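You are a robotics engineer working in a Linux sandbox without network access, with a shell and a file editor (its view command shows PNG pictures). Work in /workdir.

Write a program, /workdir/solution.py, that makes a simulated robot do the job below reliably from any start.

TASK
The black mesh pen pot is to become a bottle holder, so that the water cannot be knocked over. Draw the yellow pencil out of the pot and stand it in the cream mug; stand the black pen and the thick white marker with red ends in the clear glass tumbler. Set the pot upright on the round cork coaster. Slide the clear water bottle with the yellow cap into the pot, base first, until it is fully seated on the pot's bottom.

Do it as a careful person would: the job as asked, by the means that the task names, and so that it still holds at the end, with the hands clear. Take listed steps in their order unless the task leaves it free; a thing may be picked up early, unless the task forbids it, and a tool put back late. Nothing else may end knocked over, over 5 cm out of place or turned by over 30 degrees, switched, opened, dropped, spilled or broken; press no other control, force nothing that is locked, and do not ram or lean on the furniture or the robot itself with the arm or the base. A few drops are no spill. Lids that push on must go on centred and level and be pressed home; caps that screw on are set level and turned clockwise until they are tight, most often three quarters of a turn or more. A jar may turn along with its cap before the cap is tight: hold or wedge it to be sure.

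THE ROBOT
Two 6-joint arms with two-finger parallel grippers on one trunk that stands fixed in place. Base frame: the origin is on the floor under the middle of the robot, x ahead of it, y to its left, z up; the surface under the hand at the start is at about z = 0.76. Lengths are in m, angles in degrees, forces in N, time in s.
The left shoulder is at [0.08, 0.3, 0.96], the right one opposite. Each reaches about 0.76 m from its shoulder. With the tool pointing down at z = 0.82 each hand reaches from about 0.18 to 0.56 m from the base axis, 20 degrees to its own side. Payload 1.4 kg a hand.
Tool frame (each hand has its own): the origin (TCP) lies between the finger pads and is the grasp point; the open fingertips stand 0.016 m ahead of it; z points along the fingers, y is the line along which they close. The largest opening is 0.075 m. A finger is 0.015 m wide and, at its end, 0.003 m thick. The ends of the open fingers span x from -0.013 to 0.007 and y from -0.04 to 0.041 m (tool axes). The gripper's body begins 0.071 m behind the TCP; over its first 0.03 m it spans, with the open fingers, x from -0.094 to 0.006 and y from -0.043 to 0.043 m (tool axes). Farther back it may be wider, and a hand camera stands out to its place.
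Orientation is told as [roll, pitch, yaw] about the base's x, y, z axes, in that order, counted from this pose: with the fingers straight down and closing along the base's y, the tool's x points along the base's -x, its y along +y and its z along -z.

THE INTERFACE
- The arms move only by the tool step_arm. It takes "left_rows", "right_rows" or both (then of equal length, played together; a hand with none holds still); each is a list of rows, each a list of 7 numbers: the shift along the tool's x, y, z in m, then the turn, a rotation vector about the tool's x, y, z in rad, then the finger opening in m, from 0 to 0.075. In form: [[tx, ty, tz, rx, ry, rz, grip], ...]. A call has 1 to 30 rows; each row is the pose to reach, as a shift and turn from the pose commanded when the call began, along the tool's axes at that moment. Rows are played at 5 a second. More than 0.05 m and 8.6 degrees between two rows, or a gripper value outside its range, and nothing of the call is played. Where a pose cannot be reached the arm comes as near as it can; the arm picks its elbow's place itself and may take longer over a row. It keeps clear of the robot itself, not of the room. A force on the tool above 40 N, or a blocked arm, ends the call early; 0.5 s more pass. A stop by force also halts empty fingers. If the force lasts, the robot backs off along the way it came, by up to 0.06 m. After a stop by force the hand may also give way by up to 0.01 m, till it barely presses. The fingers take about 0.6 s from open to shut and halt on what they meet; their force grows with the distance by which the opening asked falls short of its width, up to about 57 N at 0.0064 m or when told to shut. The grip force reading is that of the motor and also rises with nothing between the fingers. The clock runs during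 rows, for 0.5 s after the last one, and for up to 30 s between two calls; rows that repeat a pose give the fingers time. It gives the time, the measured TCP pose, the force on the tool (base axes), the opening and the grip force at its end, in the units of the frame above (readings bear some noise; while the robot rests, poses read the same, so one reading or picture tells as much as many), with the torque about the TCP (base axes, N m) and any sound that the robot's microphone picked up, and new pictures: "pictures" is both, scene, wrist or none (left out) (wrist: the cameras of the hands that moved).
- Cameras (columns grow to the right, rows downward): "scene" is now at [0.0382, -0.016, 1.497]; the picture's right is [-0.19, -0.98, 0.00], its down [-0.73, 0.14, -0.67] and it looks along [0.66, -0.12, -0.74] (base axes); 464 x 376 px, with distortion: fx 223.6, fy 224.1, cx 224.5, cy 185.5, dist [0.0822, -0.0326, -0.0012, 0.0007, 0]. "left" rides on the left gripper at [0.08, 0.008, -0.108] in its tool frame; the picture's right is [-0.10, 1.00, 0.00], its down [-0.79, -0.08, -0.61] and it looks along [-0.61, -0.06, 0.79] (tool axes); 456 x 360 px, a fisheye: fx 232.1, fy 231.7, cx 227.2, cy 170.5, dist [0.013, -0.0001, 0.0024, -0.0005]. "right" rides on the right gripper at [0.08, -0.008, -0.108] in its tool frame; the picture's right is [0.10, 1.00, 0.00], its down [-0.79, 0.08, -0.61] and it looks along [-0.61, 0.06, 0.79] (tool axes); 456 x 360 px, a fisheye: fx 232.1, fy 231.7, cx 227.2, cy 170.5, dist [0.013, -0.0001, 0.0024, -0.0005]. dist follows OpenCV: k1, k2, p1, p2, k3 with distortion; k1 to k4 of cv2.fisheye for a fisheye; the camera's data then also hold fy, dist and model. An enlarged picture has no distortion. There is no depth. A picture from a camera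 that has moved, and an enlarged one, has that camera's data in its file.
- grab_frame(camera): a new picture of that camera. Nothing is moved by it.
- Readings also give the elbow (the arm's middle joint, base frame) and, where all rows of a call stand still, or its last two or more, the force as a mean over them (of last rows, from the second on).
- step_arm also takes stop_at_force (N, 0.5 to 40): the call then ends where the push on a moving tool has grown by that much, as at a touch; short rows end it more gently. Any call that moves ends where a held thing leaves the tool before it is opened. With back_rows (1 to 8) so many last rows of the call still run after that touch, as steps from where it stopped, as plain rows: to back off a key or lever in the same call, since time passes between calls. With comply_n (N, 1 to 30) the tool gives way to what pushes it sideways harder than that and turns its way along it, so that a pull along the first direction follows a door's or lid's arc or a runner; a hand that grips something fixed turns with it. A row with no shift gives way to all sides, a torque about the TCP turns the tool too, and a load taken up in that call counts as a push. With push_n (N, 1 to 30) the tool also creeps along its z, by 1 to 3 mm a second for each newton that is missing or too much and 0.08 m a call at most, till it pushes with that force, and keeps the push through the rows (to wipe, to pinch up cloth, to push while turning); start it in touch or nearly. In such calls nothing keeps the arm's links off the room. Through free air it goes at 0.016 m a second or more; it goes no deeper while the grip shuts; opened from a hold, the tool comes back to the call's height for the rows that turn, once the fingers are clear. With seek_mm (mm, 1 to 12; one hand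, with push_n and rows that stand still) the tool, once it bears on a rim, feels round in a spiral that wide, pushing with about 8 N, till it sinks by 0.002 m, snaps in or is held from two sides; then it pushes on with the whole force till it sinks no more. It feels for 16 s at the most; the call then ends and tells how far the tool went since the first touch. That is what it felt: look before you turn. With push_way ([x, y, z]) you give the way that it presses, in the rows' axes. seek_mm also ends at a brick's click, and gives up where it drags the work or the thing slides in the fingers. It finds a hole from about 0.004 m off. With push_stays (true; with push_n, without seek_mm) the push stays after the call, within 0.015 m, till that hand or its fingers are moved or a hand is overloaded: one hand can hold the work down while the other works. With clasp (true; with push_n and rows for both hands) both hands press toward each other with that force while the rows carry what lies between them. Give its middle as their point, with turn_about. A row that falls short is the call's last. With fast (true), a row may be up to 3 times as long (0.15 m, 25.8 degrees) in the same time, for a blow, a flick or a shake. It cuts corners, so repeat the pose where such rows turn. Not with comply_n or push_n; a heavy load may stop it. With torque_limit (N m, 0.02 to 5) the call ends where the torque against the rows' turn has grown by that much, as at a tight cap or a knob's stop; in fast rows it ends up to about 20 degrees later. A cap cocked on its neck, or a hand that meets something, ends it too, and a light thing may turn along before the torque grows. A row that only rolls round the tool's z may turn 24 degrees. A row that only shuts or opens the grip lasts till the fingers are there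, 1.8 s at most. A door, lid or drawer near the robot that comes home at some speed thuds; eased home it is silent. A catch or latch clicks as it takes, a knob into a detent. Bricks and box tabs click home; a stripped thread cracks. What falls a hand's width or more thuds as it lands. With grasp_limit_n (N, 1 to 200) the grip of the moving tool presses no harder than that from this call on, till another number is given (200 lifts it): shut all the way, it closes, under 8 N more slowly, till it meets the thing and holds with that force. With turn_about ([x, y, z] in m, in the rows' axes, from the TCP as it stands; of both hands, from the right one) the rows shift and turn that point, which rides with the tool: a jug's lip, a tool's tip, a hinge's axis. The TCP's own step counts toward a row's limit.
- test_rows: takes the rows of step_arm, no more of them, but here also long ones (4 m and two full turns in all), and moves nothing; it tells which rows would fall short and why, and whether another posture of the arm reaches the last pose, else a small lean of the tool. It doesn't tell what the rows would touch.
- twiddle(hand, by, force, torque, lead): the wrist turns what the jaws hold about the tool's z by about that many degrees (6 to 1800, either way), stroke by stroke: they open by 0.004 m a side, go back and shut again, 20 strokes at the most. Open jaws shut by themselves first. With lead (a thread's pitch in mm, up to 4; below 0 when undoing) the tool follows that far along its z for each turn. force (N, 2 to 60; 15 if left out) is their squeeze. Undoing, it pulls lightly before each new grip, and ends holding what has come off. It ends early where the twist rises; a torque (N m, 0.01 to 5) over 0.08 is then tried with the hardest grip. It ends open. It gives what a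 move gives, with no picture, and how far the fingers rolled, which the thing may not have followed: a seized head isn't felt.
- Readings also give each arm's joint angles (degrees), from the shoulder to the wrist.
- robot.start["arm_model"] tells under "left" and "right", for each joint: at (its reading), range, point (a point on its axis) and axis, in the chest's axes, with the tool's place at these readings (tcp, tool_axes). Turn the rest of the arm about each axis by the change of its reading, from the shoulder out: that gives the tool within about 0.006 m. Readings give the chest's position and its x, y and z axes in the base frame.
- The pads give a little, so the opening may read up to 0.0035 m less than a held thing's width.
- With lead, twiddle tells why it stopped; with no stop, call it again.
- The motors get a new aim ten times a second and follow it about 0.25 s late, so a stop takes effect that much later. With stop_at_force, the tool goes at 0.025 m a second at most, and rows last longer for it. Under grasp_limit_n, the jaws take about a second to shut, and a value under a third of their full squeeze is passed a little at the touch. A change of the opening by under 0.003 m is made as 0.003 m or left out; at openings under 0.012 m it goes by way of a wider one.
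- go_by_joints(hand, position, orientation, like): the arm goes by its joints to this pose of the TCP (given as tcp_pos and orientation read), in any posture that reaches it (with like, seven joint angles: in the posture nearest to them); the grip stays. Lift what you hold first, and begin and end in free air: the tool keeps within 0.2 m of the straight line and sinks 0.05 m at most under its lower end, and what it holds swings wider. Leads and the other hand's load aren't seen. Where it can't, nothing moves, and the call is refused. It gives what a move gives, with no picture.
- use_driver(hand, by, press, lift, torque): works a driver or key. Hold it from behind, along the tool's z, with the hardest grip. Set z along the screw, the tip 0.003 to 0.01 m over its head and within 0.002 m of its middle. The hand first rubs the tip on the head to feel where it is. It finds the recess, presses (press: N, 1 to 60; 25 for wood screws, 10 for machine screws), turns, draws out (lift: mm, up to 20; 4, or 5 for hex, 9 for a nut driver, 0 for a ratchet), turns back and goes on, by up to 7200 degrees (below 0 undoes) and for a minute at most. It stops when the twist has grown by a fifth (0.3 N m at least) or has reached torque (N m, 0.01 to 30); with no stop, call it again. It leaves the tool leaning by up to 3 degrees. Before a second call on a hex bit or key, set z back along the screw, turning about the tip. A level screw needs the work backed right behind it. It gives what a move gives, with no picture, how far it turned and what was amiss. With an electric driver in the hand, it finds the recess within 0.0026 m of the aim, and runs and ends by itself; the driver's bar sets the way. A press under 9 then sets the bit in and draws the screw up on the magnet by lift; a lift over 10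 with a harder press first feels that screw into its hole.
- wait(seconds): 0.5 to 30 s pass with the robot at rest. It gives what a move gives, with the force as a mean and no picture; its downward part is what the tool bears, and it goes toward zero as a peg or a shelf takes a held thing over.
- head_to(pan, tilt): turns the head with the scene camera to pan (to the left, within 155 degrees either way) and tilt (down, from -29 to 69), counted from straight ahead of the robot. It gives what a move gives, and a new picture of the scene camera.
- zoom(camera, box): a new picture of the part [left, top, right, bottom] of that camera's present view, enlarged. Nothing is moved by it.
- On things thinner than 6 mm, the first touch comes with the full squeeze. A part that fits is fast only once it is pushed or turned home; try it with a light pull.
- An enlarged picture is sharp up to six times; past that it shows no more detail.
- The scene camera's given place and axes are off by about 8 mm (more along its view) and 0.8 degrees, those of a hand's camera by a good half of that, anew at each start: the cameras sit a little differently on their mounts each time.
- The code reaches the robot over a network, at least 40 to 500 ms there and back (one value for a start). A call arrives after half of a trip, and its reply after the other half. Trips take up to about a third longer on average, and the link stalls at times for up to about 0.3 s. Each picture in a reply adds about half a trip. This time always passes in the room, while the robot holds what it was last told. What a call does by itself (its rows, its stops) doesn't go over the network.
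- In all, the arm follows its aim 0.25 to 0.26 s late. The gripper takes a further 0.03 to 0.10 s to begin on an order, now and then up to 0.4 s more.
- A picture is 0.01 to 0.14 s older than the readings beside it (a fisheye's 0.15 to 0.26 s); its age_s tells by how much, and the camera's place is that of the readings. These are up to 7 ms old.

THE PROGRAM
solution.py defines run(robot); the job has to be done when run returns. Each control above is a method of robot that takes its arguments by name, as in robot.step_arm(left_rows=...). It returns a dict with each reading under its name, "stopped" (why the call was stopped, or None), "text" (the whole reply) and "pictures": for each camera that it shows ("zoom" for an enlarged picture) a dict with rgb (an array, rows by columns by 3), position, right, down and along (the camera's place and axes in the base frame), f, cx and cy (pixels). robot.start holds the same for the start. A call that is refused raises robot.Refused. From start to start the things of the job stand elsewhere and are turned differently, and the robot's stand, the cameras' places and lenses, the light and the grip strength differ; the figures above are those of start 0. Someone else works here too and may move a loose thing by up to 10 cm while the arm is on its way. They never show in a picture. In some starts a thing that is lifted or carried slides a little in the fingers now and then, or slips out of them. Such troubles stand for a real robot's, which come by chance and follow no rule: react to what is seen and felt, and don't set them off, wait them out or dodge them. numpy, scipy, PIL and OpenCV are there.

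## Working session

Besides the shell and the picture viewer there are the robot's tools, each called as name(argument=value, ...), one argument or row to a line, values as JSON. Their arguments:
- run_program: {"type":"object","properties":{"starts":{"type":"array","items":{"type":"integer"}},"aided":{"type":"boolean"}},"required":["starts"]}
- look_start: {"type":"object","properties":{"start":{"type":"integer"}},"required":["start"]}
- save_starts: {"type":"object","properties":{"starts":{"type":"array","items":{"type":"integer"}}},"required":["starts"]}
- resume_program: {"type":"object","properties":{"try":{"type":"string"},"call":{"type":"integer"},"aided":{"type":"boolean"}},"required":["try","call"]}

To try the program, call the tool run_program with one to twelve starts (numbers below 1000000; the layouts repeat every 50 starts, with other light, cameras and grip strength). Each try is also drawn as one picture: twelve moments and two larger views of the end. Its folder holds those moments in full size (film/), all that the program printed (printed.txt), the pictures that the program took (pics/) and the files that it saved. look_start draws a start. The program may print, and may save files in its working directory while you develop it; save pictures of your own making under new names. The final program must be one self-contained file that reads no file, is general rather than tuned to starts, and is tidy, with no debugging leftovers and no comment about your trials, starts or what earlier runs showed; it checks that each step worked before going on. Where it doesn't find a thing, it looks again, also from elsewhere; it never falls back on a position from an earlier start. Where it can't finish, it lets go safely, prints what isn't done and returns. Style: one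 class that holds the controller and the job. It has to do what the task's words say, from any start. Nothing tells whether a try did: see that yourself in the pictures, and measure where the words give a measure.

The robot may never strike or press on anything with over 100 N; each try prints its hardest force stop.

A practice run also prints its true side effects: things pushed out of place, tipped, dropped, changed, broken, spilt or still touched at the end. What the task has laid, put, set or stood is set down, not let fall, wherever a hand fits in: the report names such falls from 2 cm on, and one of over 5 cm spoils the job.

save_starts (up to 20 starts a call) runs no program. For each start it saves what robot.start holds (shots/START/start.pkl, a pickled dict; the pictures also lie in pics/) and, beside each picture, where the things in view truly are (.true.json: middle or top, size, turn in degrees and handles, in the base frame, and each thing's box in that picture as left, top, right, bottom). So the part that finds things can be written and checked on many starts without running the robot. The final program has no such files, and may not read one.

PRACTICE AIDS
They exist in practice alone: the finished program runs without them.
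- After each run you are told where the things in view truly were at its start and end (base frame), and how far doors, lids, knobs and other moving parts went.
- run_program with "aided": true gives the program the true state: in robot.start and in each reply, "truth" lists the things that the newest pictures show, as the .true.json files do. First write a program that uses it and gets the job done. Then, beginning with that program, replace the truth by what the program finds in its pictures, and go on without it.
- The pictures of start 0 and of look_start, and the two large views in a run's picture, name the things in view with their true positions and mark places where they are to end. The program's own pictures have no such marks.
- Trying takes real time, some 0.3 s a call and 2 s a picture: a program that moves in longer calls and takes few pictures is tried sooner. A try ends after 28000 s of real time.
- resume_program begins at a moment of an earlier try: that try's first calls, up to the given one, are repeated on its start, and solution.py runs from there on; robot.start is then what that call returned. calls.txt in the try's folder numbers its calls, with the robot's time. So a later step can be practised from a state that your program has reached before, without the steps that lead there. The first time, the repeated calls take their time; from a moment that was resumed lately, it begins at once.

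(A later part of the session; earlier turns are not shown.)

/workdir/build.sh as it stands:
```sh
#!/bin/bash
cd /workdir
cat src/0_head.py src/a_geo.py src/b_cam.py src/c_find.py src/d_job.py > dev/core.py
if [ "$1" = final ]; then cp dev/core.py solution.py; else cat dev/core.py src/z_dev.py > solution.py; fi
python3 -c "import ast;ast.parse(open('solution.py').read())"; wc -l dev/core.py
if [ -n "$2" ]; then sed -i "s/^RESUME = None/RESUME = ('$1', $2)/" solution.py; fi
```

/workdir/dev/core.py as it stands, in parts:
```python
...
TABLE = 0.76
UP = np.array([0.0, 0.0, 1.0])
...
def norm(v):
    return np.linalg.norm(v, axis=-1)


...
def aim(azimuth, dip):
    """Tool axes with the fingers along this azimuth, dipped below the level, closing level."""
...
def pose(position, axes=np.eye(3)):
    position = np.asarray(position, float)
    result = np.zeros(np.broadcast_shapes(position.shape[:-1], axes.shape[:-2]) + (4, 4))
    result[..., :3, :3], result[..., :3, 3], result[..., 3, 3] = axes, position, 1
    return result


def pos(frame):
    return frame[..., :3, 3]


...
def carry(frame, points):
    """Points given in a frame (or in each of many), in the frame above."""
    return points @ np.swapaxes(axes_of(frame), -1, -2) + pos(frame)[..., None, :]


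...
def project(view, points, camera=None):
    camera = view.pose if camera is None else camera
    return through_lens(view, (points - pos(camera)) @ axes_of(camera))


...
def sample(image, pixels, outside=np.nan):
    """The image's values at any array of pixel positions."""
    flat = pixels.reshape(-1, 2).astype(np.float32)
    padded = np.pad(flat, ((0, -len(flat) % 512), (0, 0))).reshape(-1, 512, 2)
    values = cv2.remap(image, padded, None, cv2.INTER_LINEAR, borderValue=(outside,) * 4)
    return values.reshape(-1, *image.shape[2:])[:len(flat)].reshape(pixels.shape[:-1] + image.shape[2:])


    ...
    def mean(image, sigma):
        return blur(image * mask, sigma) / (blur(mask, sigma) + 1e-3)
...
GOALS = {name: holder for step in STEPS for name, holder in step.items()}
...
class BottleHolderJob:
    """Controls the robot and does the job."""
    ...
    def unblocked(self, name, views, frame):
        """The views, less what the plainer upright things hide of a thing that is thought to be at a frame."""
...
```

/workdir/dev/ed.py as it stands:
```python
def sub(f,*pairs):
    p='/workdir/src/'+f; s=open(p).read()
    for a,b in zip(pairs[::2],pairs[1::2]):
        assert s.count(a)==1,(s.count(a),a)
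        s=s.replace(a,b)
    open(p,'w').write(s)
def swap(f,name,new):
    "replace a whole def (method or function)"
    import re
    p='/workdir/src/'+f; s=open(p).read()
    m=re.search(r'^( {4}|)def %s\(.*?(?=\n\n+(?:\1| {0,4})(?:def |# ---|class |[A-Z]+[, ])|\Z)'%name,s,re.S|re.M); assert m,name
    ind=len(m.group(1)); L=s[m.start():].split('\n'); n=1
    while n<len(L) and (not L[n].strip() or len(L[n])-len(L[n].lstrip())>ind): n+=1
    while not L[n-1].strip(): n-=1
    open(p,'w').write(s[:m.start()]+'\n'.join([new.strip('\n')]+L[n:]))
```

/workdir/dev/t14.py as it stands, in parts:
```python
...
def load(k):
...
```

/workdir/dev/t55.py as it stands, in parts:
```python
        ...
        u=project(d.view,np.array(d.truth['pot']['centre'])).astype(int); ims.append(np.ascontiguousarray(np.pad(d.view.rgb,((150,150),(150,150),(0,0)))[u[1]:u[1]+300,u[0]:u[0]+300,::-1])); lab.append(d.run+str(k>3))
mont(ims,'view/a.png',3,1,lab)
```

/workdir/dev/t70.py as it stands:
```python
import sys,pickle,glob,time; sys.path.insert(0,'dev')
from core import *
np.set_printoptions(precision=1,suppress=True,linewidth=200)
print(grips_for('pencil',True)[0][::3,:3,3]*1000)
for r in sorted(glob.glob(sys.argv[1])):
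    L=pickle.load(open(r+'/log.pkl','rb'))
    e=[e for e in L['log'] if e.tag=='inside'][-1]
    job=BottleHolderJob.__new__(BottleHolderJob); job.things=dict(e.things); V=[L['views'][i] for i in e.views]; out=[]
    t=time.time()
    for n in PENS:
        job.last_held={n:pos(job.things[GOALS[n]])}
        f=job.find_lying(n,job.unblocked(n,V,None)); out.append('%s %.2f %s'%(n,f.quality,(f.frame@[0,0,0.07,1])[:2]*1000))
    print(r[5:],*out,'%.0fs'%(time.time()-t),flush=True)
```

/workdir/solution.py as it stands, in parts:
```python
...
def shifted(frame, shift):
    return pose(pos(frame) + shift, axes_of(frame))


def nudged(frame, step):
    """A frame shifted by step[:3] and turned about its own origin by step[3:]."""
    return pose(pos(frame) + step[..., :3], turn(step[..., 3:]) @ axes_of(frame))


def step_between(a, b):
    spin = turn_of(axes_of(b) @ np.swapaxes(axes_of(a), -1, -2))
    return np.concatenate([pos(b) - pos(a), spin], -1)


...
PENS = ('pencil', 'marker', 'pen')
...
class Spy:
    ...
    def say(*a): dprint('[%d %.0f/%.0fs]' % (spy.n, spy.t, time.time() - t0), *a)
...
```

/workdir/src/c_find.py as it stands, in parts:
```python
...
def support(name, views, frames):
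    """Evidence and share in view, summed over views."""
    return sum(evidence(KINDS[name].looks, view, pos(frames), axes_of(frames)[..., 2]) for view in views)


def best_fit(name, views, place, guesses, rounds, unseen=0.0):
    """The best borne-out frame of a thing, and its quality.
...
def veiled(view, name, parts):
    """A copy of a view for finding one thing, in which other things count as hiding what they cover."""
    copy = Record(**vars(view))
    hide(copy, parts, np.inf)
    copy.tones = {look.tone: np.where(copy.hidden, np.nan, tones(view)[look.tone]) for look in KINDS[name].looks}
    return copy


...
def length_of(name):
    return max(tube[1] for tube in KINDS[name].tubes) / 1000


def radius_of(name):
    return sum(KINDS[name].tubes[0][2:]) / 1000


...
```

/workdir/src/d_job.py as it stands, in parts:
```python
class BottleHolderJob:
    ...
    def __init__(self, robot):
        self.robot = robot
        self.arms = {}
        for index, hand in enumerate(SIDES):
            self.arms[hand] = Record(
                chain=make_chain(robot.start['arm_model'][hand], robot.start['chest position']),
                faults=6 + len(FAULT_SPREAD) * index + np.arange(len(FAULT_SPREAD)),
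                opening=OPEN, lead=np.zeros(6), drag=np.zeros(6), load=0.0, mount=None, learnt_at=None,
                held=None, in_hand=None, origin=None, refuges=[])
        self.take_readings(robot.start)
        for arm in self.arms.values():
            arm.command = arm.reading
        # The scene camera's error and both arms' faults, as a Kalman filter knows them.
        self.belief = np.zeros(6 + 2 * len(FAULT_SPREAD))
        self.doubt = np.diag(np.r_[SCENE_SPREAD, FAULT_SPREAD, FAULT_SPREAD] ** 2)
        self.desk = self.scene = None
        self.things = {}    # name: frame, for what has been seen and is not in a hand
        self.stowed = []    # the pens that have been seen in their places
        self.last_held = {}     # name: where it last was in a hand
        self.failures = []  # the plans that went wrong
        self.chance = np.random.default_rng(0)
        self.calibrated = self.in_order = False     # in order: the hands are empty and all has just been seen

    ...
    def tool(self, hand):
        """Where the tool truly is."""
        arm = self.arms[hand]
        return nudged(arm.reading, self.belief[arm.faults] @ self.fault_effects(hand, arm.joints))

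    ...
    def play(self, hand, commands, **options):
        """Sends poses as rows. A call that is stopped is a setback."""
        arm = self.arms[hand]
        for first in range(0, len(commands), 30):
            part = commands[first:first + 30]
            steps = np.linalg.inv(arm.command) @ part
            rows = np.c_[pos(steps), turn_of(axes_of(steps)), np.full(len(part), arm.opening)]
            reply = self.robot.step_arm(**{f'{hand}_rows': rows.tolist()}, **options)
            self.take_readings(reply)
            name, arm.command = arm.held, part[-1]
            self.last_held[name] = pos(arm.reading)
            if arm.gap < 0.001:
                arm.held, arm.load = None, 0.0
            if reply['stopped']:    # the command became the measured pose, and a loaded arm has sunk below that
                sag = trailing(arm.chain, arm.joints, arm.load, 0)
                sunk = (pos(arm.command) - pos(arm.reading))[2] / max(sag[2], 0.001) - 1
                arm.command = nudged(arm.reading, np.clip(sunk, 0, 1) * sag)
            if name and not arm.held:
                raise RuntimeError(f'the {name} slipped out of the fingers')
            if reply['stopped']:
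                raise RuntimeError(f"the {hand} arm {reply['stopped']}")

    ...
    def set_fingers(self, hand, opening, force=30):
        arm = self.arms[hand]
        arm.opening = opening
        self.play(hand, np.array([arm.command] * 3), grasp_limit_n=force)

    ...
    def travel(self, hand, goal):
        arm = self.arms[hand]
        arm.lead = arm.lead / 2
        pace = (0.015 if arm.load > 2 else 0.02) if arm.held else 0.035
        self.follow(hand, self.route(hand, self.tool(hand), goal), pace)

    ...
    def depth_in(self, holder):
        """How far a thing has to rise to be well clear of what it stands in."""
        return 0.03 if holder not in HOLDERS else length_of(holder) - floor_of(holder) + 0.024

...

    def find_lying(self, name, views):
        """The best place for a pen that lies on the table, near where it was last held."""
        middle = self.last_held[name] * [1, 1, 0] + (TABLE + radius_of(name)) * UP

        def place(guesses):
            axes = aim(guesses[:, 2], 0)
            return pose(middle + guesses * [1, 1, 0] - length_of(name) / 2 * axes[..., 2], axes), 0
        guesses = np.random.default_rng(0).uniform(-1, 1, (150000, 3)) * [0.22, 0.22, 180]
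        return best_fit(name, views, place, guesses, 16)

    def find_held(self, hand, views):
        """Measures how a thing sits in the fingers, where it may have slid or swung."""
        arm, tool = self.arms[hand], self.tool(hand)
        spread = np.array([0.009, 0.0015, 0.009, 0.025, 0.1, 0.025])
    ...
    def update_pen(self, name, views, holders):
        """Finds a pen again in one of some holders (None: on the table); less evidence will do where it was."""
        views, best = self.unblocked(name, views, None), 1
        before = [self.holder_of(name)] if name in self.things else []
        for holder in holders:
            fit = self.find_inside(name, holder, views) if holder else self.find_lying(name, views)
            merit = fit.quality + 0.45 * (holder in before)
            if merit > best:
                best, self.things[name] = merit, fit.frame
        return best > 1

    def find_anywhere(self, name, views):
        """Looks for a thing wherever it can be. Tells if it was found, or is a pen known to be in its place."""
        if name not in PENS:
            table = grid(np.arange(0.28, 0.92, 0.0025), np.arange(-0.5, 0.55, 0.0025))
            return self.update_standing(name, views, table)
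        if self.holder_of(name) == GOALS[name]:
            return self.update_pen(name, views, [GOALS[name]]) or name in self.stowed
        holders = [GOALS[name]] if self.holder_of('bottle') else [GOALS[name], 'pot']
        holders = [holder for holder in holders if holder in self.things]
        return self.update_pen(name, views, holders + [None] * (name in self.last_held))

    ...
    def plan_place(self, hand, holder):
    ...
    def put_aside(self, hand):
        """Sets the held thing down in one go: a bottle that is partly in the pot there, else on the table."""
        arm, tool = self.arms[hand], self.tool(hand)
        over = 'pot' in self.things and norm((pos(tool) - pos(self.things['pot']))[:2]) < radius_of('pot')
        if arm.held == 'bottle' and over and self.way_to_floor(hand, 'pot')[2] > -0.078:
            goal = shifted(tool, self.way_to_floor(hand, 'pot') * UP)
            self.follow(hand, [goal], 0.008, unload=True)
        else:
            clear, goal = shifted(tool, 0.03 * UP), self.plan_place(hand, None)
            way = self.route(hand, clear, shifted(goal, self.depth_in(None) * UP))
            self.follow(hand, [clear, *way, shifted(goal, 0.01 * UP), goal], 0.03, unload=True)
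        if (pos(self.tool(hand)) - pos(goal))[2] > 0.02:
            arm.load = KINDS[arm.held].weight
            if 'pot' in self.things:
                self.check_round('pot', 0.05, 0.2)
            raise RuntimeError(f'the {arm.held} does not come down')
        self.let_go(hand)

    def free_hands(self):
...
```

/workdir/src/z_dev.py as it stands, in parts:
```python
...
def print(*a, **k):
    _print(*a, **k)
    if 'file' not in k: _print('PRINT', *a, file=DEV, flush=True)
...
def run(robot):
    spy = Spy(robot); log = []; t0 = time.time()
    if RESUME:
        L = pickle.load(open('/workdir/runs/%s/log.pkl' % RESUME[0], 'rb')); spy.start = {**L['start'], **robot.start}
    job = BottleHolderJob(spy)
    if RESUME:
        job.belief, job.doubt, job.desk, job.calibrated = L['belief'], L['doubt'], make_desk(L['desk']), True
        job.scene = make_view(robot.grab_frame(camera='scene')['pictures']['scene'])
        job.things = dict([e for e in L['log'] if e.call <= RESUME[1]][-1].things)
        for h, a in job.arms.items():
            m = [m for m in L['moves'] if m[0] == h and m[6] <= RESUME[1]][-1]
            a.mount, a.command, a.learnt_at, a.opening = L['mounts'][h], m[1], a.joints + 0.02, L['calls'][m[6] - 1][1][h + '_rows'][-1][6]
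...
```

```bash
cd /workdir && python3 - <<'E'
import sys; sys.path.insert(0,'dev')
from ed import *
sub('d_job.py',
"        self.last_held = {}     # name: where it last was in a hand\n",
"        self.loose = {}     # name: where it slipped out of a hand or was put aside\n",
"""            self.last_held[name] = pos(arm.reading)
""","",
"""            if name and not arm.held:
                raise""","""            if name and not arm.held:
                self.loose[name] = pos(arm.reading)
                raise""",
"""            raise RuntimeError(f'the {arm.held} does not come down')
""","""            raise RuntimeError(f'the {arm.held} does not come down')
        self.loose[arm.held] = pos(goal)
""",
"holders + [None] * (name in self.last_held)","holders + [None] * (name in self.loose)")
swap('d_job.py','find_lying','''
    def find_lying(self, name, views):
        """The best place for a pen that lies on the table near where it was left, and where none lay at first."""
        middle = self.loose[name] * [1, 1, 0] + (TABLE + radius_of(name)) * UP
        at_first = [veiled(self.desk.view, name, [])]

        def place(guesses):
            axes = aim(guesses[:, 2], 0)
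            frames = pose(middle + guesses * [1, 1, 0] - length_of(name) / 2 * axes[..., 2], axes)
            return frames, 1.5 * len(views) * np.maximum(support(name, at_first, frames)[0] - 0.1, 0)
        guesses = np.random.default_rng(0).uniform(-1, 1, (150000, 3)) * [0.22, 0.22, 180]
        return best_fit(name, views, place, guesses, 16)
''')
E
./build.sh
sed -i 's/job.last_held=/job.desk=Record(view=L["desk"]); job.loose=/' dev/t70.py
python3 dev/t70.py 'runs/034*'
```

```text
1564 dev/core.py
[[-13.    0.  144. ]
 [-13.    0.  144. ]
 [-12.5   0.  144. ]
 [-11.5   0.  144. ]
 [-10.    0.  144. ]
 [ -8.1   0.  144. ]
 [ -5.    0.  144. ]]
034_start61 pencil 0.99 [645.  108.6] marker 0.69 [730.4  58.2] pen 2.12 [708.1 244.6] 6s
034_start72 pencil 0.62 [527.  409.9] marker 0.71 [700.6 154.7] pen 0.79 [536.2  34.8] 7s
034_start73 pencil 0.48 [787.2 260.9] marker 0.63 [724.8 203.6] pen 1.18 [710.3 269.2] 7s
034_start74 pencil 0.81 [622.9  89.6] marker 0.81 [733.7 142.2] pen 0.80 [604.4 -45.3] 7s
034_start75 pencil 0.93 [520.6 248. ] marker 0.63 [706.2 305. ] pen 1.44 [701.8 273.1] 7s
034_start76 pencil 0.77 [554.6 188.6] marker 0.55 [693.4 -81.7] pen 1.38 [666.5 258.8] 7s
034_start79 pencil 0.72 [582.5 279.5] marker 0.73 [685.1 115.8] pen 0.69 [443.1 -76.8] 7s
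034_start80 pencil 0.84 [589.3 217.2] marker 0.59 [667.1 -52.1] pen 0.96 [707.6 205.1] 7s
034_start81 pencil 0.80 [651.8 204.3] marker 0.41 [457.6  93.7] pen 1.12 [841.9 208. ] 7s
034_start82 pencil 0.57 [634.6 362. ] marker 0.64 [850.7 214.3] pen 1.56 [765.5 266.5] 7s
034_start83 pencil 0.91 [620.1 265.9] marker 0.60 [517.2 118. ] pen 1.93 [713.7 273.6] 7s
034_start84 pencil 0.98 [507.1 152.6] marker 0.61 [624.  180.8] pen 1.22 [644.7 316. ] 8s
```

```bash
cd /workdir && cat > dev/t71.py <<'E'
import sys,pickle,glob,time; sys.path.insert(0,'dev')
from core import *
rows=[]
for r in sys.argv[1:]:
    L=pickle.load(open(r+'/log.pkl','rb'))
    e=[e for e in L['log'] if e.tag=='inside'][-1]
    job=BottleHolderJob.__new__(BottleHolderJob); job.things=dict(e.things); V=[L['views'][i] for i in e.views]
    n='pen'; job.desk=Record(view=L['desk']); job.loose={n:pos(job.things[GOALS[n]])}
    f=job.find_lying(n,job.unblocked(n,V,None)); row=[]
    for v in [L['desk']]+V[:3]:
        ends=project(v,carry(f.frame,np.array([[0,0,0],[0,0,0.142]]))); c=ends.mean(0)
        M=np.array([[2,0,200-2*c[0]],[0,2,150-2*c[1]]]); im=cv2.warpAffine(v.rgb,M,(400,300))
        for p in ends: cv2.circle(im,tuple(int(x) for x in M@np.r_[p,1]),5,(255,0,0),1)
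        cv2.putText(im,'%.2f'%support(n,[veiled(v,n,[])],f.frame[None])[0,0],(5,20),0,0.6,(255,255,0),1); row.append(im)
    rows.append(np.hstack(row))
cv2.imwrite('view/a.png',np.vstack(rows)[...,::-1])
E
python3 dev/t71.py runs/034_start61 runs/034_start83 runs/034_start82 runs/034_start84
```

```text
(no output)
```

View /workdir/view/a.png

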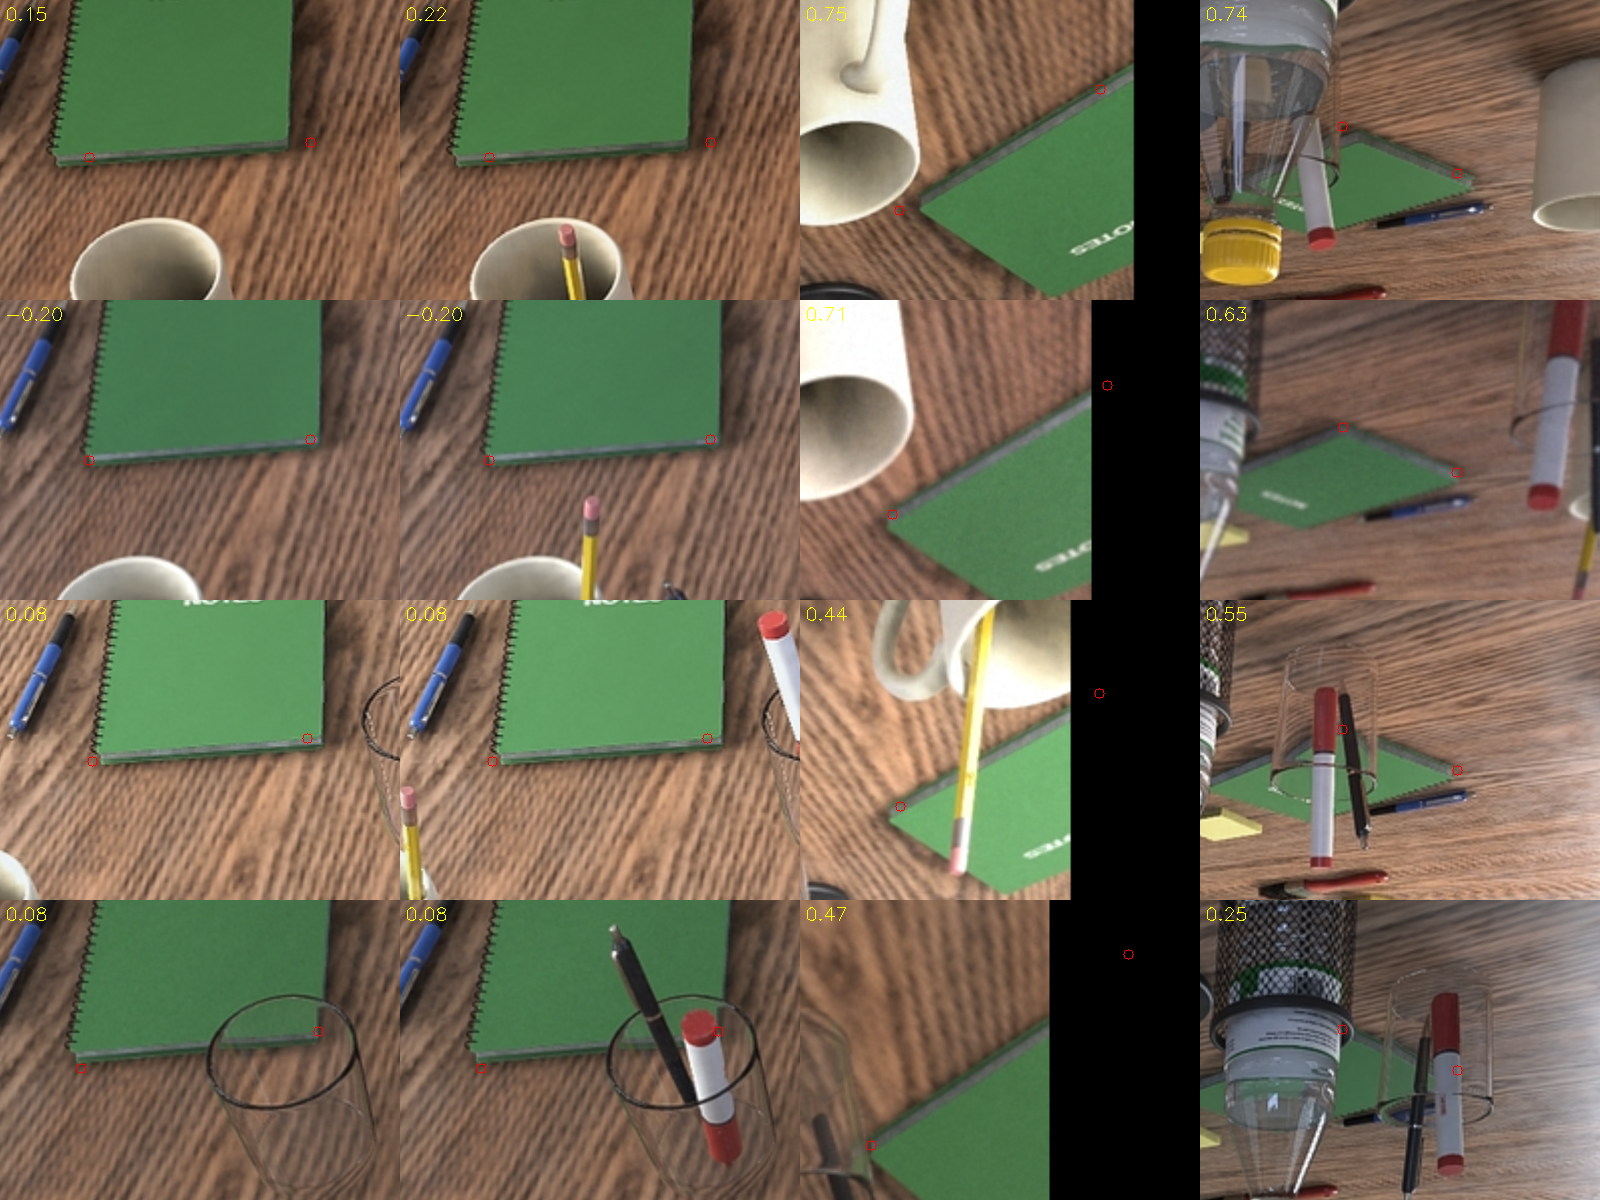

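```bash
cd /workdir && python3 - <<'E'
import sys; sys.path.insert(0,'dev')
from ed import *
swap('d_job.py','find_lying','''
    def find_lying(self, name, views):
        """The best place for a pen that lies near where it was left, mostly on what was bare table at first."""
        middle = self.loose[name] * [1, 1, 0] + (TABLE + radius_of(name)) * UP
        line = np.outer(np.linspace(0, length_of(name), 12), UP)

        def place(guesses):
            axes = aim(guesses[:, 2], 0)
            frames = pose(middle + guesses * [1, 1, 0] - length_of(name) / 2 * axes[..., 2], axes)
            bare = sample(self.desk.image, project(self.desk.view, carry(frames, line)), 0)[..., 1].mean(1)
            return frames, 5 * np.maximum(0.5 - bare, 0)
        guesses = np.random.default_rng(0).uniform(-1, 1, (150000, 3)) * [0.22, 0.22, 180]
        return best_fit(name, views, place, guesses, 16)
''')
E
./build.sh
sed -i 's/job.desk=Record(view=L\["desk"\])/job.desk=make_desk(L["desk"])/' dev/t70.py dev/t71.py
sed -i "s/job.desk=Record(view=L\['desk'\])/job.desk=make_desk(L['desk'])/" dev/t71.py
python3 dev/t70.py 'runs/034*'
```

```text
1565 dev/core.py
[[-13.    0.  144. ]
 [-13.    0.  144. ]
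 [-12.5   0.  144. ]
 [-11.5   0.  144. ]
 [-10.    0.  144. ]
 [ -8.1   0.  144. ]
 [ -5.    0.  144. ]]
034_start61 pencil 0.99 [645.  108.6] marker 0.69 [730.4  58.2] pen 1.20 [720.8 187.4] 7s
034_start72 pencil 0.53 [620.7 404. ] marker 0.71 [700.6 154.7] pen 0.77 [541.   39.4] 6s
034_start73 pencil 0.64 [709.  151.5] marker 0.60 [715.3 101.3] pen 1.40 [696.1 332.5] 6s
034_start74 pencil 0.81 [622.9  89.6] marker 0.81 [733.7 142.2] pen 0.91 [623.2 -31.3] 6s
034_start75 pencil 0.93 [520.6 248. ] marker 0.49 [726.5  23.4] pen 0.85 [714.  185.7] 7s
034_start76 pencil 0.77 [554.6 188.6] marker 0.46 [361.4  37.8] pen 1.10 [666.4 186.3] 7s
034_start79 pencil 0.84 [713.3 179. ] marker 0.73 [685.1 115.8] pen 0.69 [443.1 -76.8] 7s
034_start80 pencil 0.80 [654.8 109.6] marker 0.59 [667.1 -52.1] pen 1.06 [747.4  79.5] 7s
034_start81 pencil 0.79 [716.6 107.1] marker 0.42 [456.7 -88.3] pen 1.03 [767.3 144.3] 6s
034_start82 pencil 0.65 [691.6 280.4] marker 0.57 [820.6 144.3] pen 0.91 [735.1 152.6] 6s
034_start83 pencil 0.84 [610.5 178.8] marker 0.60 [517.2 118. ] pen 0.91 [769.  388.1] 6s
034_start84 pencil 0.98 [507.1 152.6] marker 0.61 [624.  180.8] pen 1.06 [750.2 191.8] 6s
```

```bash
cd /workdir && python3 - <<'E'
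import sys; sys.path.insert(0,'dev')
from ed import *
sub('d_job.py',"merit = fit.quality + 0.45 * (holder in before)","merit = fit.quality + 0.45 * (holder in before) - 0.4 * (holder is None)")
E
cat > dev/inj_drop.py <<'E'

def inject(job, say):
    g = job.place; done = set()
    def place(hand, holder):
        arm = job.arms[hand]; n = arm.held
        if n in PENS and n not in done:
            done.add(n)
            goal = job.plan_place(hand, holder); above = shifted(goal, job.depth_in(holder)*UP)
            mid = nudged(job.tool(hand), 0.5*step_between(job.tool(hand), above))
            job.travel(hand, mid)
            say('INJECT drop', n)
            job.set_fingers(hand, 0.04); job.set_fingers(hand, 0.0)
        return g(hand, holder)
    job.place = place
E
./build.sh && cat dev/inj_drop.py >> solution.py
```

```text
1565 dev/core.py
```

run_program(
  starts=[85,86,87,88],
  aided=true,
)

```text
start 85: the program ran to its end; ended at 674 s after 477 calls; force stops 0; side effects: pen pot pencil2 on the floor; picture: runs/035_start85/film.png
truly, at the start (base frame, m): pencil middle [0.473, -0.039, 0.849], turned -60.0 degrees; mug middle [0.547, 0.256, 0.807], turned -121.0 degrees; marker pen middle [0.479, -0.08, 0.831], turned 166.0 degrees; tumbler middle [0.638, 0.013, 0.806], turned -169.0 degrees; pen middle [0.461, -0.066, 0.835], turned -5.0 degrees; pen pot middle [0.489, -0.067, 0.809], turned 59.0 degrees; coaster middle [0.594, -0.204, 0.763], turned -27.0 degrees; water bottle middle [0.523, -0.331, 0.866], turned 115.0 degrees; backtick key middle [0.49, -0.621, 0.792], slid to -0.0 (shut 0.0, open 0.004); escape key middle [0.514, -0.616, 0.795], slid to -0.0 (shut 0.0, open 0.004); tab key middle [0.473, -0.63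, 0.79], slid to -0.0 (shut 0.0, open 0.004); control key middle [0.417, -0.639, 0.785], slid to -0.0 (shut 0.0, open 0.004); caps lock key middle [0.455, -0.636, 0.788], slid to -0.0 (shut 0.0, open 0.004); shift key middle [0.437, -0.645, 0.787], slid to -0.0 (shut 0.0, open 0.004); one key middle [0.494, -0.64, 0.792], slid to -0.0 (shut 0.0, open 0.004); function one key middle [0.518, -0.64, 0.795], slid to -0.0 (shut 0.0, open 0.004)
truly, at the end (base frame, m): mug middle [0.547, 0.256, 0.807], turned -121.0 degrees; marker pen middle [0.479, -0.08, 0.831], turned 166.0 degrees; tumbler middle [0.638, 0.013, 0.806], turned -169.0 degrees; pen middle [0.461, -0.066, 0.835], turned -5.0 degrees; pen pot middle [0.489, -0.067, 0.809], turned 59.0 degrees; coaster middle [0.594, -0.204, 0.763], turned -27.0 degrees; water bottle middle [0.523, -0.331, 0.866], turned 115.0 degrees; lid middle [0.523, -0.331, 0.97], turned 115.0 degrees
truly, parts that move: backtick key slides from 0 (shut) to 4 (open) mm: -0 at the start, -0 to -0 on the way, -0 at the end; escape key slides from 0 (shut) to 4 (open) mm: -0 at the start, -0 to -0 on the way, -0 at the end; tab key slides from 0 (shut) to 4 (open) mm: -0 at the start, -0 to -0 on the way, -0 at the end; control key slides from 0 (shut) to 4 (open) mm: -0 at the start, -0 to -0 on the way, -0 at the end; caps lock key slides from 0 (shut) to 4 (open) mm: -0 at the start, -0 to -0 on the way, -0 at the end; shift key slides from 0 (shut) to 4 (open) mm: -0 at the start, -0 to -0 on the way, -0 at the end; one key slides from 0 (shut) to 4 (open) mm: -0 at the start, -0 to -0 on the way, -0 at the end; function one key slides from 0 (shut) to 4 (open) mm: -0 at the start, -0 to -0 on the way, -0 at the end
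Setback: the pencil slipped out of the fingers.
Setback: the pencil was not found.
Setback: the pencil was not found.
Setback: the pencil was not found.
Setback: the pencil was not found.
Setback: the pencil was not found.
Setback: the pencil was not found.
Setback: the pencil was not found.
Setback: the pencil was not found.
Setback: the pencil was not found.
Setback: the pencil was not found.
Setback: the pencil was not found.
Setback: the pencil was not found.
Setback: the pencil was not found.
Setback: the pencil was not found.
Setback: the pencil was not found.
Not done: the pencil is not in its place at the mug.
Not done: the pen is not in its place at the tumbler.
Not done: the marker is not in its place at the tumbler.
Not done: the pot is not in its place at the coaster.
Not done: the bottle is not in its place at the pot.

start 86: the program ran to its end; ended at 824 s after 475 calls; force stops 0; side effects: pen pot pencil2 on the floor; pen pot pencil2 was dropped, not set down; picture: runs/035_start86/film.png
truly, at the start (base frame, m): pencil middle [0.469, 0.018, 0.849], turned 49.0 degrees; mug middle [0.507, 0.214, 0.807], turned -49.0 degrees; marker pen middle [0.506, 0.036, 0.831], turned -86.0 degrees; tumbler middle [0.678, 0.225, 0.806], turned 78.0 degrees; pen middle [0.498, 0.015, 0.835], turned 104.0 degrees; pen pot middle [0.49, 0.042, 0.809], turned 168.0 degrees; coaster middle [0.68, -0.014, 0.763], turned -34.0 degrees; water bottle middle [0.602, -0.206, 0.866], turned 125.0 degrees; lid middle [0.602, -0.206, 0.97], turned 125.0 degrees; control key middle [0.467, -0.589, 0.785], slid to -0.0 (shut 0.0, open 0.004); backtick key middle [0.54, -0.571, 0.792], slid to -0.0 (shut 0.0, open 0.004); caps lock key middle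 [0.505, -0.586, 0.788], slid to -0.0 (shut 0.0, open 0.004); tab key middle [0.523, -0.58, 0.79], slid to -0.0 (shut 0.0, open 0.004); shift key middle [0.487, -0.595, 0.787], slid to -0.0 (shut 0.0, open 0.004); escape key middle [0.564, -0.566, 0.795], slid to -0.0 (shut 0.0, open 0.004); meta key middle [0.472, -0.612, 0.785], slid to -0.0 (shut 0.0, open 0.004)
truly, at the end (base frame, m): pencil middle [0.275, -0.127, 0.004], turned -133.0 degrees; mug middle [0.507, 0.214, 0.807], turned -49.0 degrees; marker pen middle [0.506, 0.036, 0.831], turned -86.0 degrees; tumbler middle [0.678, 0.225, 0.806], turned 78.0 degrees; pen middle [0.498, 0.015, 0.835], turned 104.0 degrees; pen pot middle [0.49, 0.042, 0.809], turned 168.0 degrees; coaster middle [0.68, -0.014, 0.763], turned -34.0 degrees; water bottle middle [0.602, -0.206, 0.866], turned 125.0 degrees; lid middle [0.602, -0.206, 0.97], turned 125.0 degrees; control key middle [0.467, -0.589, 0.785], slid to -0.0 (shut 0.0, open 0.004); shift key middle [0.487, -0.595, 0.787], slid to -0.0 (shut 0.0, open 0.004)
truly, parts that move: control key slides from 0 (shut) to 4 (open) mm: -0 at the start, -0 to -0 on the way, -0 at the end; backtick key slides from 0 (shut) to 4 (open) mm: -0 at the start, -0 to -0 on the way, -0 at the end; caps lock key slides from 0 (shut) to 4 (open) mm: -0 at the start, -0 to -0 on the way, -0 at the end; tab key slides from 0 (shut) to 4 (open) mm: -0 at the start, -0 to -0 on the way, -0 at the end; shift key slides from 0 (shut) to 4 (open) mm: -0 at the start, -0 to -0 on the way, -0 at the end; escape key slides from 0 (shut) to 4 (open) mm: -0 at the start, -0 to -0 on the way, -0 at the end; meta key slides from 0 (shut) to 4 (open) mm: -0 at the start, -0 to -0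 on the way, -0 at the end; one key slides from 0 (shut) to 4 (open) mm: -0 at the start, -0 to -0 on the way, -0 at the end
Setback: the pencil slipped out of the fingers.
Setback: the pencil was not found.
Setback: the pencil was not found.
Setback: the pencil was not found.
Setback: the pencil was not found.
Setback: the pencil was not found.
Setback: the pencil was not found.
Setback: the pencil was not found.
Setback: the pencil was not found.
Setback: the pencil was not found.
Setback: the pencil was not found.
Setback: the pencil was not found.
Setback: the pencil was not found.
Setback: the pencil was not found.
Setback: the pencil was not found.
Setback: the pencil was not found.
Not done: the pencil is not in its place at the mug.
Not done: the pen is not in its place at the tumbler.
Not done: the marker is not in its place at the tumbler.
Not done: the pot is not in its place at the coaster.
Not done: the bottle is not in its place at the pot.

start 87: the program ran to its end; ended at 937 s after 610 calls; force stops 0; side effects: pen pot pencil2 on the floor; picture: runs/035_start87/film.png
truly, at the start (base frame, m): pencil middle [0.41, 0.098, 0.849], turned -73.0 degrees; mug middle [0.563, 0.239, 0.807], turned 86.0 degrees; marker pen middle [0.406, 0.056, 0.831], turned 153.0 degrees; tumbler middle [0.564, 0.085, 0.806], turned 144.0 degrees; pen middle [0.392, 0.074, 0.835], turned -18.0 degrees; pen pot middle [0.419, 0.067, 0.809], turned 46.0 degrees; coaster middle [0.577, -0.111, 0.763], turned -50.0 degrees; water bottle middle [0.385, -0.086, 0.866], turned -19.0 degrees; lid middle [0.385, -0.086, 0.97], turned -19.0 degrees; escape key middle [0.464, -0.566, 0.795], slid to -0.0 (shut 0.0, open 0.004); backtick key middle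 [0.44, -0.571, 0.792], slid to -0.0 (shut 0.0, open 0.004); tab key middle [0.423, -0.58, 0.79], slid to -0.0 (shut 0.0, open 0.004); caps lock key middle [0.405, -0.586, 0.788], slid to -0.0 (shut 0.0, open 0.004); control key middle [0.367, -0.589, 0.785], slid to -0.0 (shut 0.0, open 0.004); one key middle [0.444, -0.59, 0.792], slid to -0.0 (shut 0.0, open 0.004); shift key middle [0.387, -0.595, 0.787], slid to -0.0 (shut 0.0, open 0.004)
truly, at the end (base frame, m): mug middle [0.563, 0.239, 0.807], turned 86.0 degrees; marker pen middle [0.421, 0.057, 0.826], turned 47.0 degrees; tumbler middle [0.564, 0.085, 0.806], turned 144.0 degrees; pen middle [0.408, 0.066, 0.823], turned -65.0 degrees; pen pot middle [0.419, 0.065, 0.809], turned 47.0 degrees; coaster middle [0.577, -0.111, 0.763], turned -50.0 degrees; water bottle middle [0.385, -0.086, 0.866], turned -19.0 degrees; lid middle [0.385, -0.086, 0.97], turned -19.0 degrees; tab key middle [0.423, -0.58, 0.79], slid to -0.0 (shut 0.0, open 0.004); control key middle [0.367, -0.589, 0.785], slid to -0.0 (shut 0.0, open 0.004); caps lock key middle [0.405, -0.586, 0.788], slid to -0.0 (shut 0.0, open 0.004); shift key middle [0.387, -0.595, 0.787], slid to -0.0 (shut 0.0, open 0.004); meta key middle [0.372, -0.612, 0.785], slid to -0.0 (shut 0.0, open 0.004); alt key middle [0.376, -0.636, 0.785], slid to -0.0 (shut 0.0, open 0.004)
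truly, parts that move: escape key slides from 0 (shut) to 4 (open) mm: -0 at the start, -0 to -0 on the way, -0 at the end; backtick key slides from 0 (shut) to 4 (open) mm: -0 at the start, -0 to -0 on the way, -0 at the end; tab key slides from 0 (shut) to 4 (open) mm: -0 at the start, -0 to -0 on the way, -0 at the end; caps lock key slides from 0 (shut) to 4 (open) mm: -0 at the start, -0 to -0 on the way, -0 at the end; control key slides from 0 (shut) to 4 (open) mm: -0 at the start, -0 to -0 on the way, -0 at the end; one key slides from 0 (shut) to 4 (open) mm: -0 at the start, -0 to -0 on the way, -0 at the end; shift key slides from 0 (shut) to 4 (open) mm: -0 at the start, -0 to -0 on the way, -0 at the end; function one key slides from 0 (shut) to 4 (open) mm: -0 at the start, -0 to -0 on the way, -0 at the end
Setback: the pencil slipped out of the fingers.
Setback: the pencil was not found.
Setback: the pencil is not where it was.
Setback: the pencil is not where it was.
Setback: the pencil is not where it was.
Setback: the pencil is not where it was.
Setback: the pencil is not where it was.
Setback: the pencil is not where it was.
Setback: the fingers missed the pencil.
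Setback: the pencil is not where it was.
Setback: the pencil was not found.
Setback: the pencil was not found.
Setback: the pencil was not found.
Setback: the pencil was not found.
Setback: the pencil is not where it was.
Setback: the pencil is not where it was.
Not done: the pencil is not in its place at the mug.
Not done: the pen is not in its place at the tumbler.
Not done: the marker is not in its place at the tumbler.
Not done: the pot is not in its place at the coaster.
Not done: the bottle is not in its place at the pot.

start 88: the program ran to its end; ended at 866 s after 475 calls; force stops 0; side effects: pen pot pencil2 on the floor; pen pot pencil2 was dropped, not set down; picture: runs/035_start88/film.png
truly, at the start (base frame, m): pencil middle [0.426, 0.061, 0.849], turned 31.0 degrees; mug middle [0.46, 0.261, 0.807], turned 9.0 degrees; marker pen middle [0.466, 0.067, 0.831], turned -103.0 degrees; tumbler middle [0.654, 0.107, 0.806], turned -18.0 degrees; pen middle [0.452, 0.049, 0.835], turned 86.0 degrees; pen pot middle [0.453, 0.077, 0.809], turned 151.0 degrees; coaster middle [0.635, -0.043, 0.763], turned -100.0 degrees; water bottle middle [0.607, -0.157, 0.866], turned -159.0 degrees; lid middle [0.607, -0.157, 0.97], turned -160.0 degrees; backtick key middle [0.49, -0.571, 0.792], slid to -0.0 (shut 0.0, open 0.004); escape key middle [0.514, -0.566, 0.795], slid to -0.0 (shut 0.0, open 0.004); tab key middle [0.473, -0.58, 0.79], slid to -0.0 (shut 0.0, open 0.004); control key middle [0.417, -0.589, 0.785], slid to -0.0 (shut 0.0, open 0.004); caps lock key middle [0.455, -0.586, 0.788], slid to -0.0 (shut 0.0, open 0.004); shift key middle [0.437, -0.595, 0.787], slid to -0.0 (shut 0.0, open 0.004); one key middle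 [0.494, -0.59, 0.792], slid to -0.0 (shut 0.0, open 0.004)
truly, at the end (base frame, m): pencil middle [0.185, -0.055, 0.024], turned -134.0 degrees; mug middle [0.46, 0.261, 0.807], turned 9.0 degrees; marker pen middle [0.466, 0.067, 0.831], turned -103.0 degrees; tumbler middle [0.654, 0.107, 0.806], turned -18.0 degrees; pen middle [0.452, 0.048, 0.835], turned 86.0 degrees; pen pot middle [0.452, 0.076, 0.809], turned 151.0 degrees; coaster middle [0.635, -0.043, 0.763], turned -100.0 degrees; water bottle middle [0.607, -0.157, 0.866], turned -159.0 degrees; lid middle [0.607, -0.157, 0.97], turned -160.0 degrees; control key middle [0.417, -0.589, 0.785], slid to -0.0 (shut 0.0, open 0.004); shift key middle [0.437, -0.595, 0.787], slid to -0.0 (shut 0.0, open 0.004); meta key middle [0.422, -0.612, 0.785], slid to -0.0 (shut 0.0, open 0.004); alt key middle [0.426, -0.636, 0.785], slid to -0.0 (shut 0.0, open 0.004)
truly, parts that move: backtick key slides from 0 (shut) to 4 (open) mm: -0 at the start, -0 to -0 on the way, -0 at the end; escape key slides from 0 (shut) to 4 (open) mm: -0 at the start, -0 to -0 on the way, -0 at the end; tab key slides from 0 (shut) to 4 (open) mm: -0 at the start, -0 to -0 on the way, -0 at the end; control key slides from 0 (shut) to 4 (open) mm: -0 at the start, -0 to -0 on the way, -0 at the end; caps lock key slides from 0 (shut) to 4 (open) mm: -0 at the start, -0 to -0 on the way, -0 at the end; shift key slides from 0 (shut) to 4 (open) mm: -0 at the start, -0 to -0 on the way, -0 at the end; one key slides from 0 (shut) to 4 (open) mm: -0 at the start, -0 to -0 on the way, -0 at the end; monitor power button slides from 0 (shut) to 2 (open) mm: -0 at the start, -0 to -0 on the way, -0 at the end
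Setback: the pencil slipped out of the fingers.
Setback: the pencil was not found.
Setback: the pencil was not found.
Setback: the pencil was not found.
Setback: the pencil was not found.
Setback: the pencil was not found.
Setback: the pencil was not found.
Setback: the pencil was not found.
Setback: the pencil was not found.
Setback: the pencil was not found.
Setback: the pencil was not found.
Setback: the pencil was not found.
Setback: the pencil was not found.
Setback: the pencil was not found.
Setback: the pencil was not found.
Setback: the pencil was not found.
Not done: the pencil is not in its place at the mug.
Not done: the pen is not in its place at the tumbler.
Not done: the marker is not in its place at the tumbler.
Not done: the pot is not in its place at the coaster.
Not done: the bottle is not in its place at the pot.
```

```bash
cd /workdir && for s in 85 86 87 88; do grep -A8 INJECT runs/035_start$s/dev.txt | cut -c1-220; echo; done; python3 - <<'E'
import pickle,sys; sys.path.insert(0,'dev')
from core import *
for s in (85,86,87,88):
    L=pickle.load(open(f'runs/035_start{s}/log.pkl','rb')); last=None
    for m in L['moves']:
        p=m[8].get('pencil')
        if p and (last is None or norm(np.subtract(p['centre'],last))>0.01):
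            last=p['centre']; print(s,m[6],p['centre'],p['tilt'],m[4],round(m[5],4))
E
```

```text
[59 84/155s] INJECT drop pencil
   TEXT 60 t: 85.0 left joints allow a turn about the tool's z of: [110.0, -120.0] heard: thud
[60 85/158s]  fingers left 0.04 gap 0.0396
   TEXT 61 t: 87.3 left joints allow a turn about the tool's z of: [110.0, -120.0] heard: thud, thud
PRINT Setback: the pencil slipped out of the fingers.
[69 92/177s]   stand stand [816.4  -9.1   0. ] tilt 0 q 2.09 1 107520
[69 92/178s]   stand bottle [ 538.2 -331.5    0. ] tilt 0 q 1.86 1 107520
[69 92/178s]   stand mug [569.6 270.4   0. ] tilt 0 q 1.82 1 107520
[69 92/179s]   stand pot [501.9 -67.    0. ] tilt 0 q 1.54 1 107520

[57 101/180s] INJECT drop pencil
   TEXT 58 t: 103.2 right joints allow a turn about the tool's z of: [110.0, -120.0] heard: thud, thud
[58 103/186s]  fingers right 0.04 gap 0.0401
PRINT Setback: the pencil slipped out of the fingers.
[67 112/209s]   stand stand [849.6  27.5   0. ] tilt 0 q 2.14 1 107520
[67 112/210s]   stand bottle [ 597.  -212.4    0. ] tilt 0 q 1.57 1 107520
[67 112/211s]   stand mug [492.1 223.3   0. ] tilt 0 q 1.82 1 107520
[67 112/212s]   stand pot [483.9  35.6   0. ] tilt 0 q 1.34 1 107520
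[67 112/212s]   stand coaster [674.5 -20.7   0. ] tilt 0 q 1.66 1 107520

[57 89/166s] INJECT drop pencil
   TEXT 58 t: 90.5 left joints allow a turn about the tool's z of: [110.0, -120.0] heard: thud, thud
[58 90/169s]  fingers left 0.04 gap 0.0403
PRINT Setback: the pencil slipped out of the fingers.
[67 98/187s]   stand stand [750.3  38.8   0. ] tilt 0 q 2.07 1 107520
[67 98/188s]   stand bottle [383.6 -84.2   0. ] tilt 0 q 1.82 1 107520
[67 98/189s]   stand mug [560.8 222.1   0. ] tilt 0 q 1.66 1 107520
[67 98/190s]   stand pot [416.2  68.    0. ] tilt 0 q 1.44 1 107520
[67 98/190s]   stand coaster [ 575.  -109.2    0. ] tilt 0 q 1.65 1 107520

[57 105/189s] INJECT drop pencil
   TEXT 58 t: 107.1 left joints allow a turn about the tool's z of: [110.0, -130.0] heard: thud, thud, thud
[58 107/193s]  fingers left 0.04 gap 0.04
PRINT Setback: the pencil slipped out of the fingers.
[67 114/217s]   stand stand [797.7  37.2   0. ] tilt 0 q 1.83 1 107520
[67 114/218s]   stand bottle [ 603.4 -157.     0. ] tilt 0 q 1.70 1 107520
[67 114/218s]   stand mug [437.1 258.7   0. ] tilt 0 q 1.89 1 107520
[67 114/220s]   stand pot [445.6  74.5   0. ] tilt 0 q 1.28 1 107520
[67 114/220s]   stand coaster [629.2 -42.5   0. ] tilt 0 q 1.62 1 107520

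85 1 [0.473, -0.039, 0.849] 96 None 0.075
85 52 [0.47, -0.037, 0.889] 96 pencil 0.0064
85 58 [0.47, -0.032, 0.962] 96 pencil 0.0064
85 59 [0.515, 0.105, 0.963] 92 pencil 0.0064
85 60 [0.242, 0.057, 0.414] 110 pencil 0.0396
85 61 [0.198, 0.059, 0.101] 90 None 0.0
85 190 [0.189, 0.054, 0.101] 93 None 0.0
85 399 [0.18, 0.049, 0.101] 92 None 0.075
86 1 [0.469, 0.018, 0.849] 96 None 0.0751
86 50 [0.465, 0.017, 0.891] 96 pencil 0.0061
86 56 [0.463, 0.013, 0.964] 97 pencil 0.0061
86 57 [0.473, 0.11, 0.966] 97 pencil 0.0061
86 58 [0.275, -0.127, 0.019] 38 pencil 0.0401
86 59 [0.275, -0.127, 0.004] 36 None 0.0
87 1 [0.41, 0.098, 0.849] 96 None 0.0749
87 50 [0.407, 0.099, 0.894] 96 pencil 0.0064
87 56 [0.408, 0.106, 0.967] 96 pencil 0.0064
87 57 [0.475, 0.152, 0.965] 93 pencil 0.0064
87 58 [0.195, 0.165, 0.068] 146 pencil 0.0403
87 59 [0.186, 0.193, 0.004] 144 None 0.0
88 1 [0.426, 0.061, 0.849] 96 None 0.075
88 50 [0.423, 0.058, 0.895] 96 pencil 0.006
88 56 [0.42, 0.055, 0.968] 96 pencil 0.006
88 57 [0.42, 0.145, 0.967] 97 pencil 0.006
88 58 [0.188, -0.054, 0.024] 57 pencil 0.04
```

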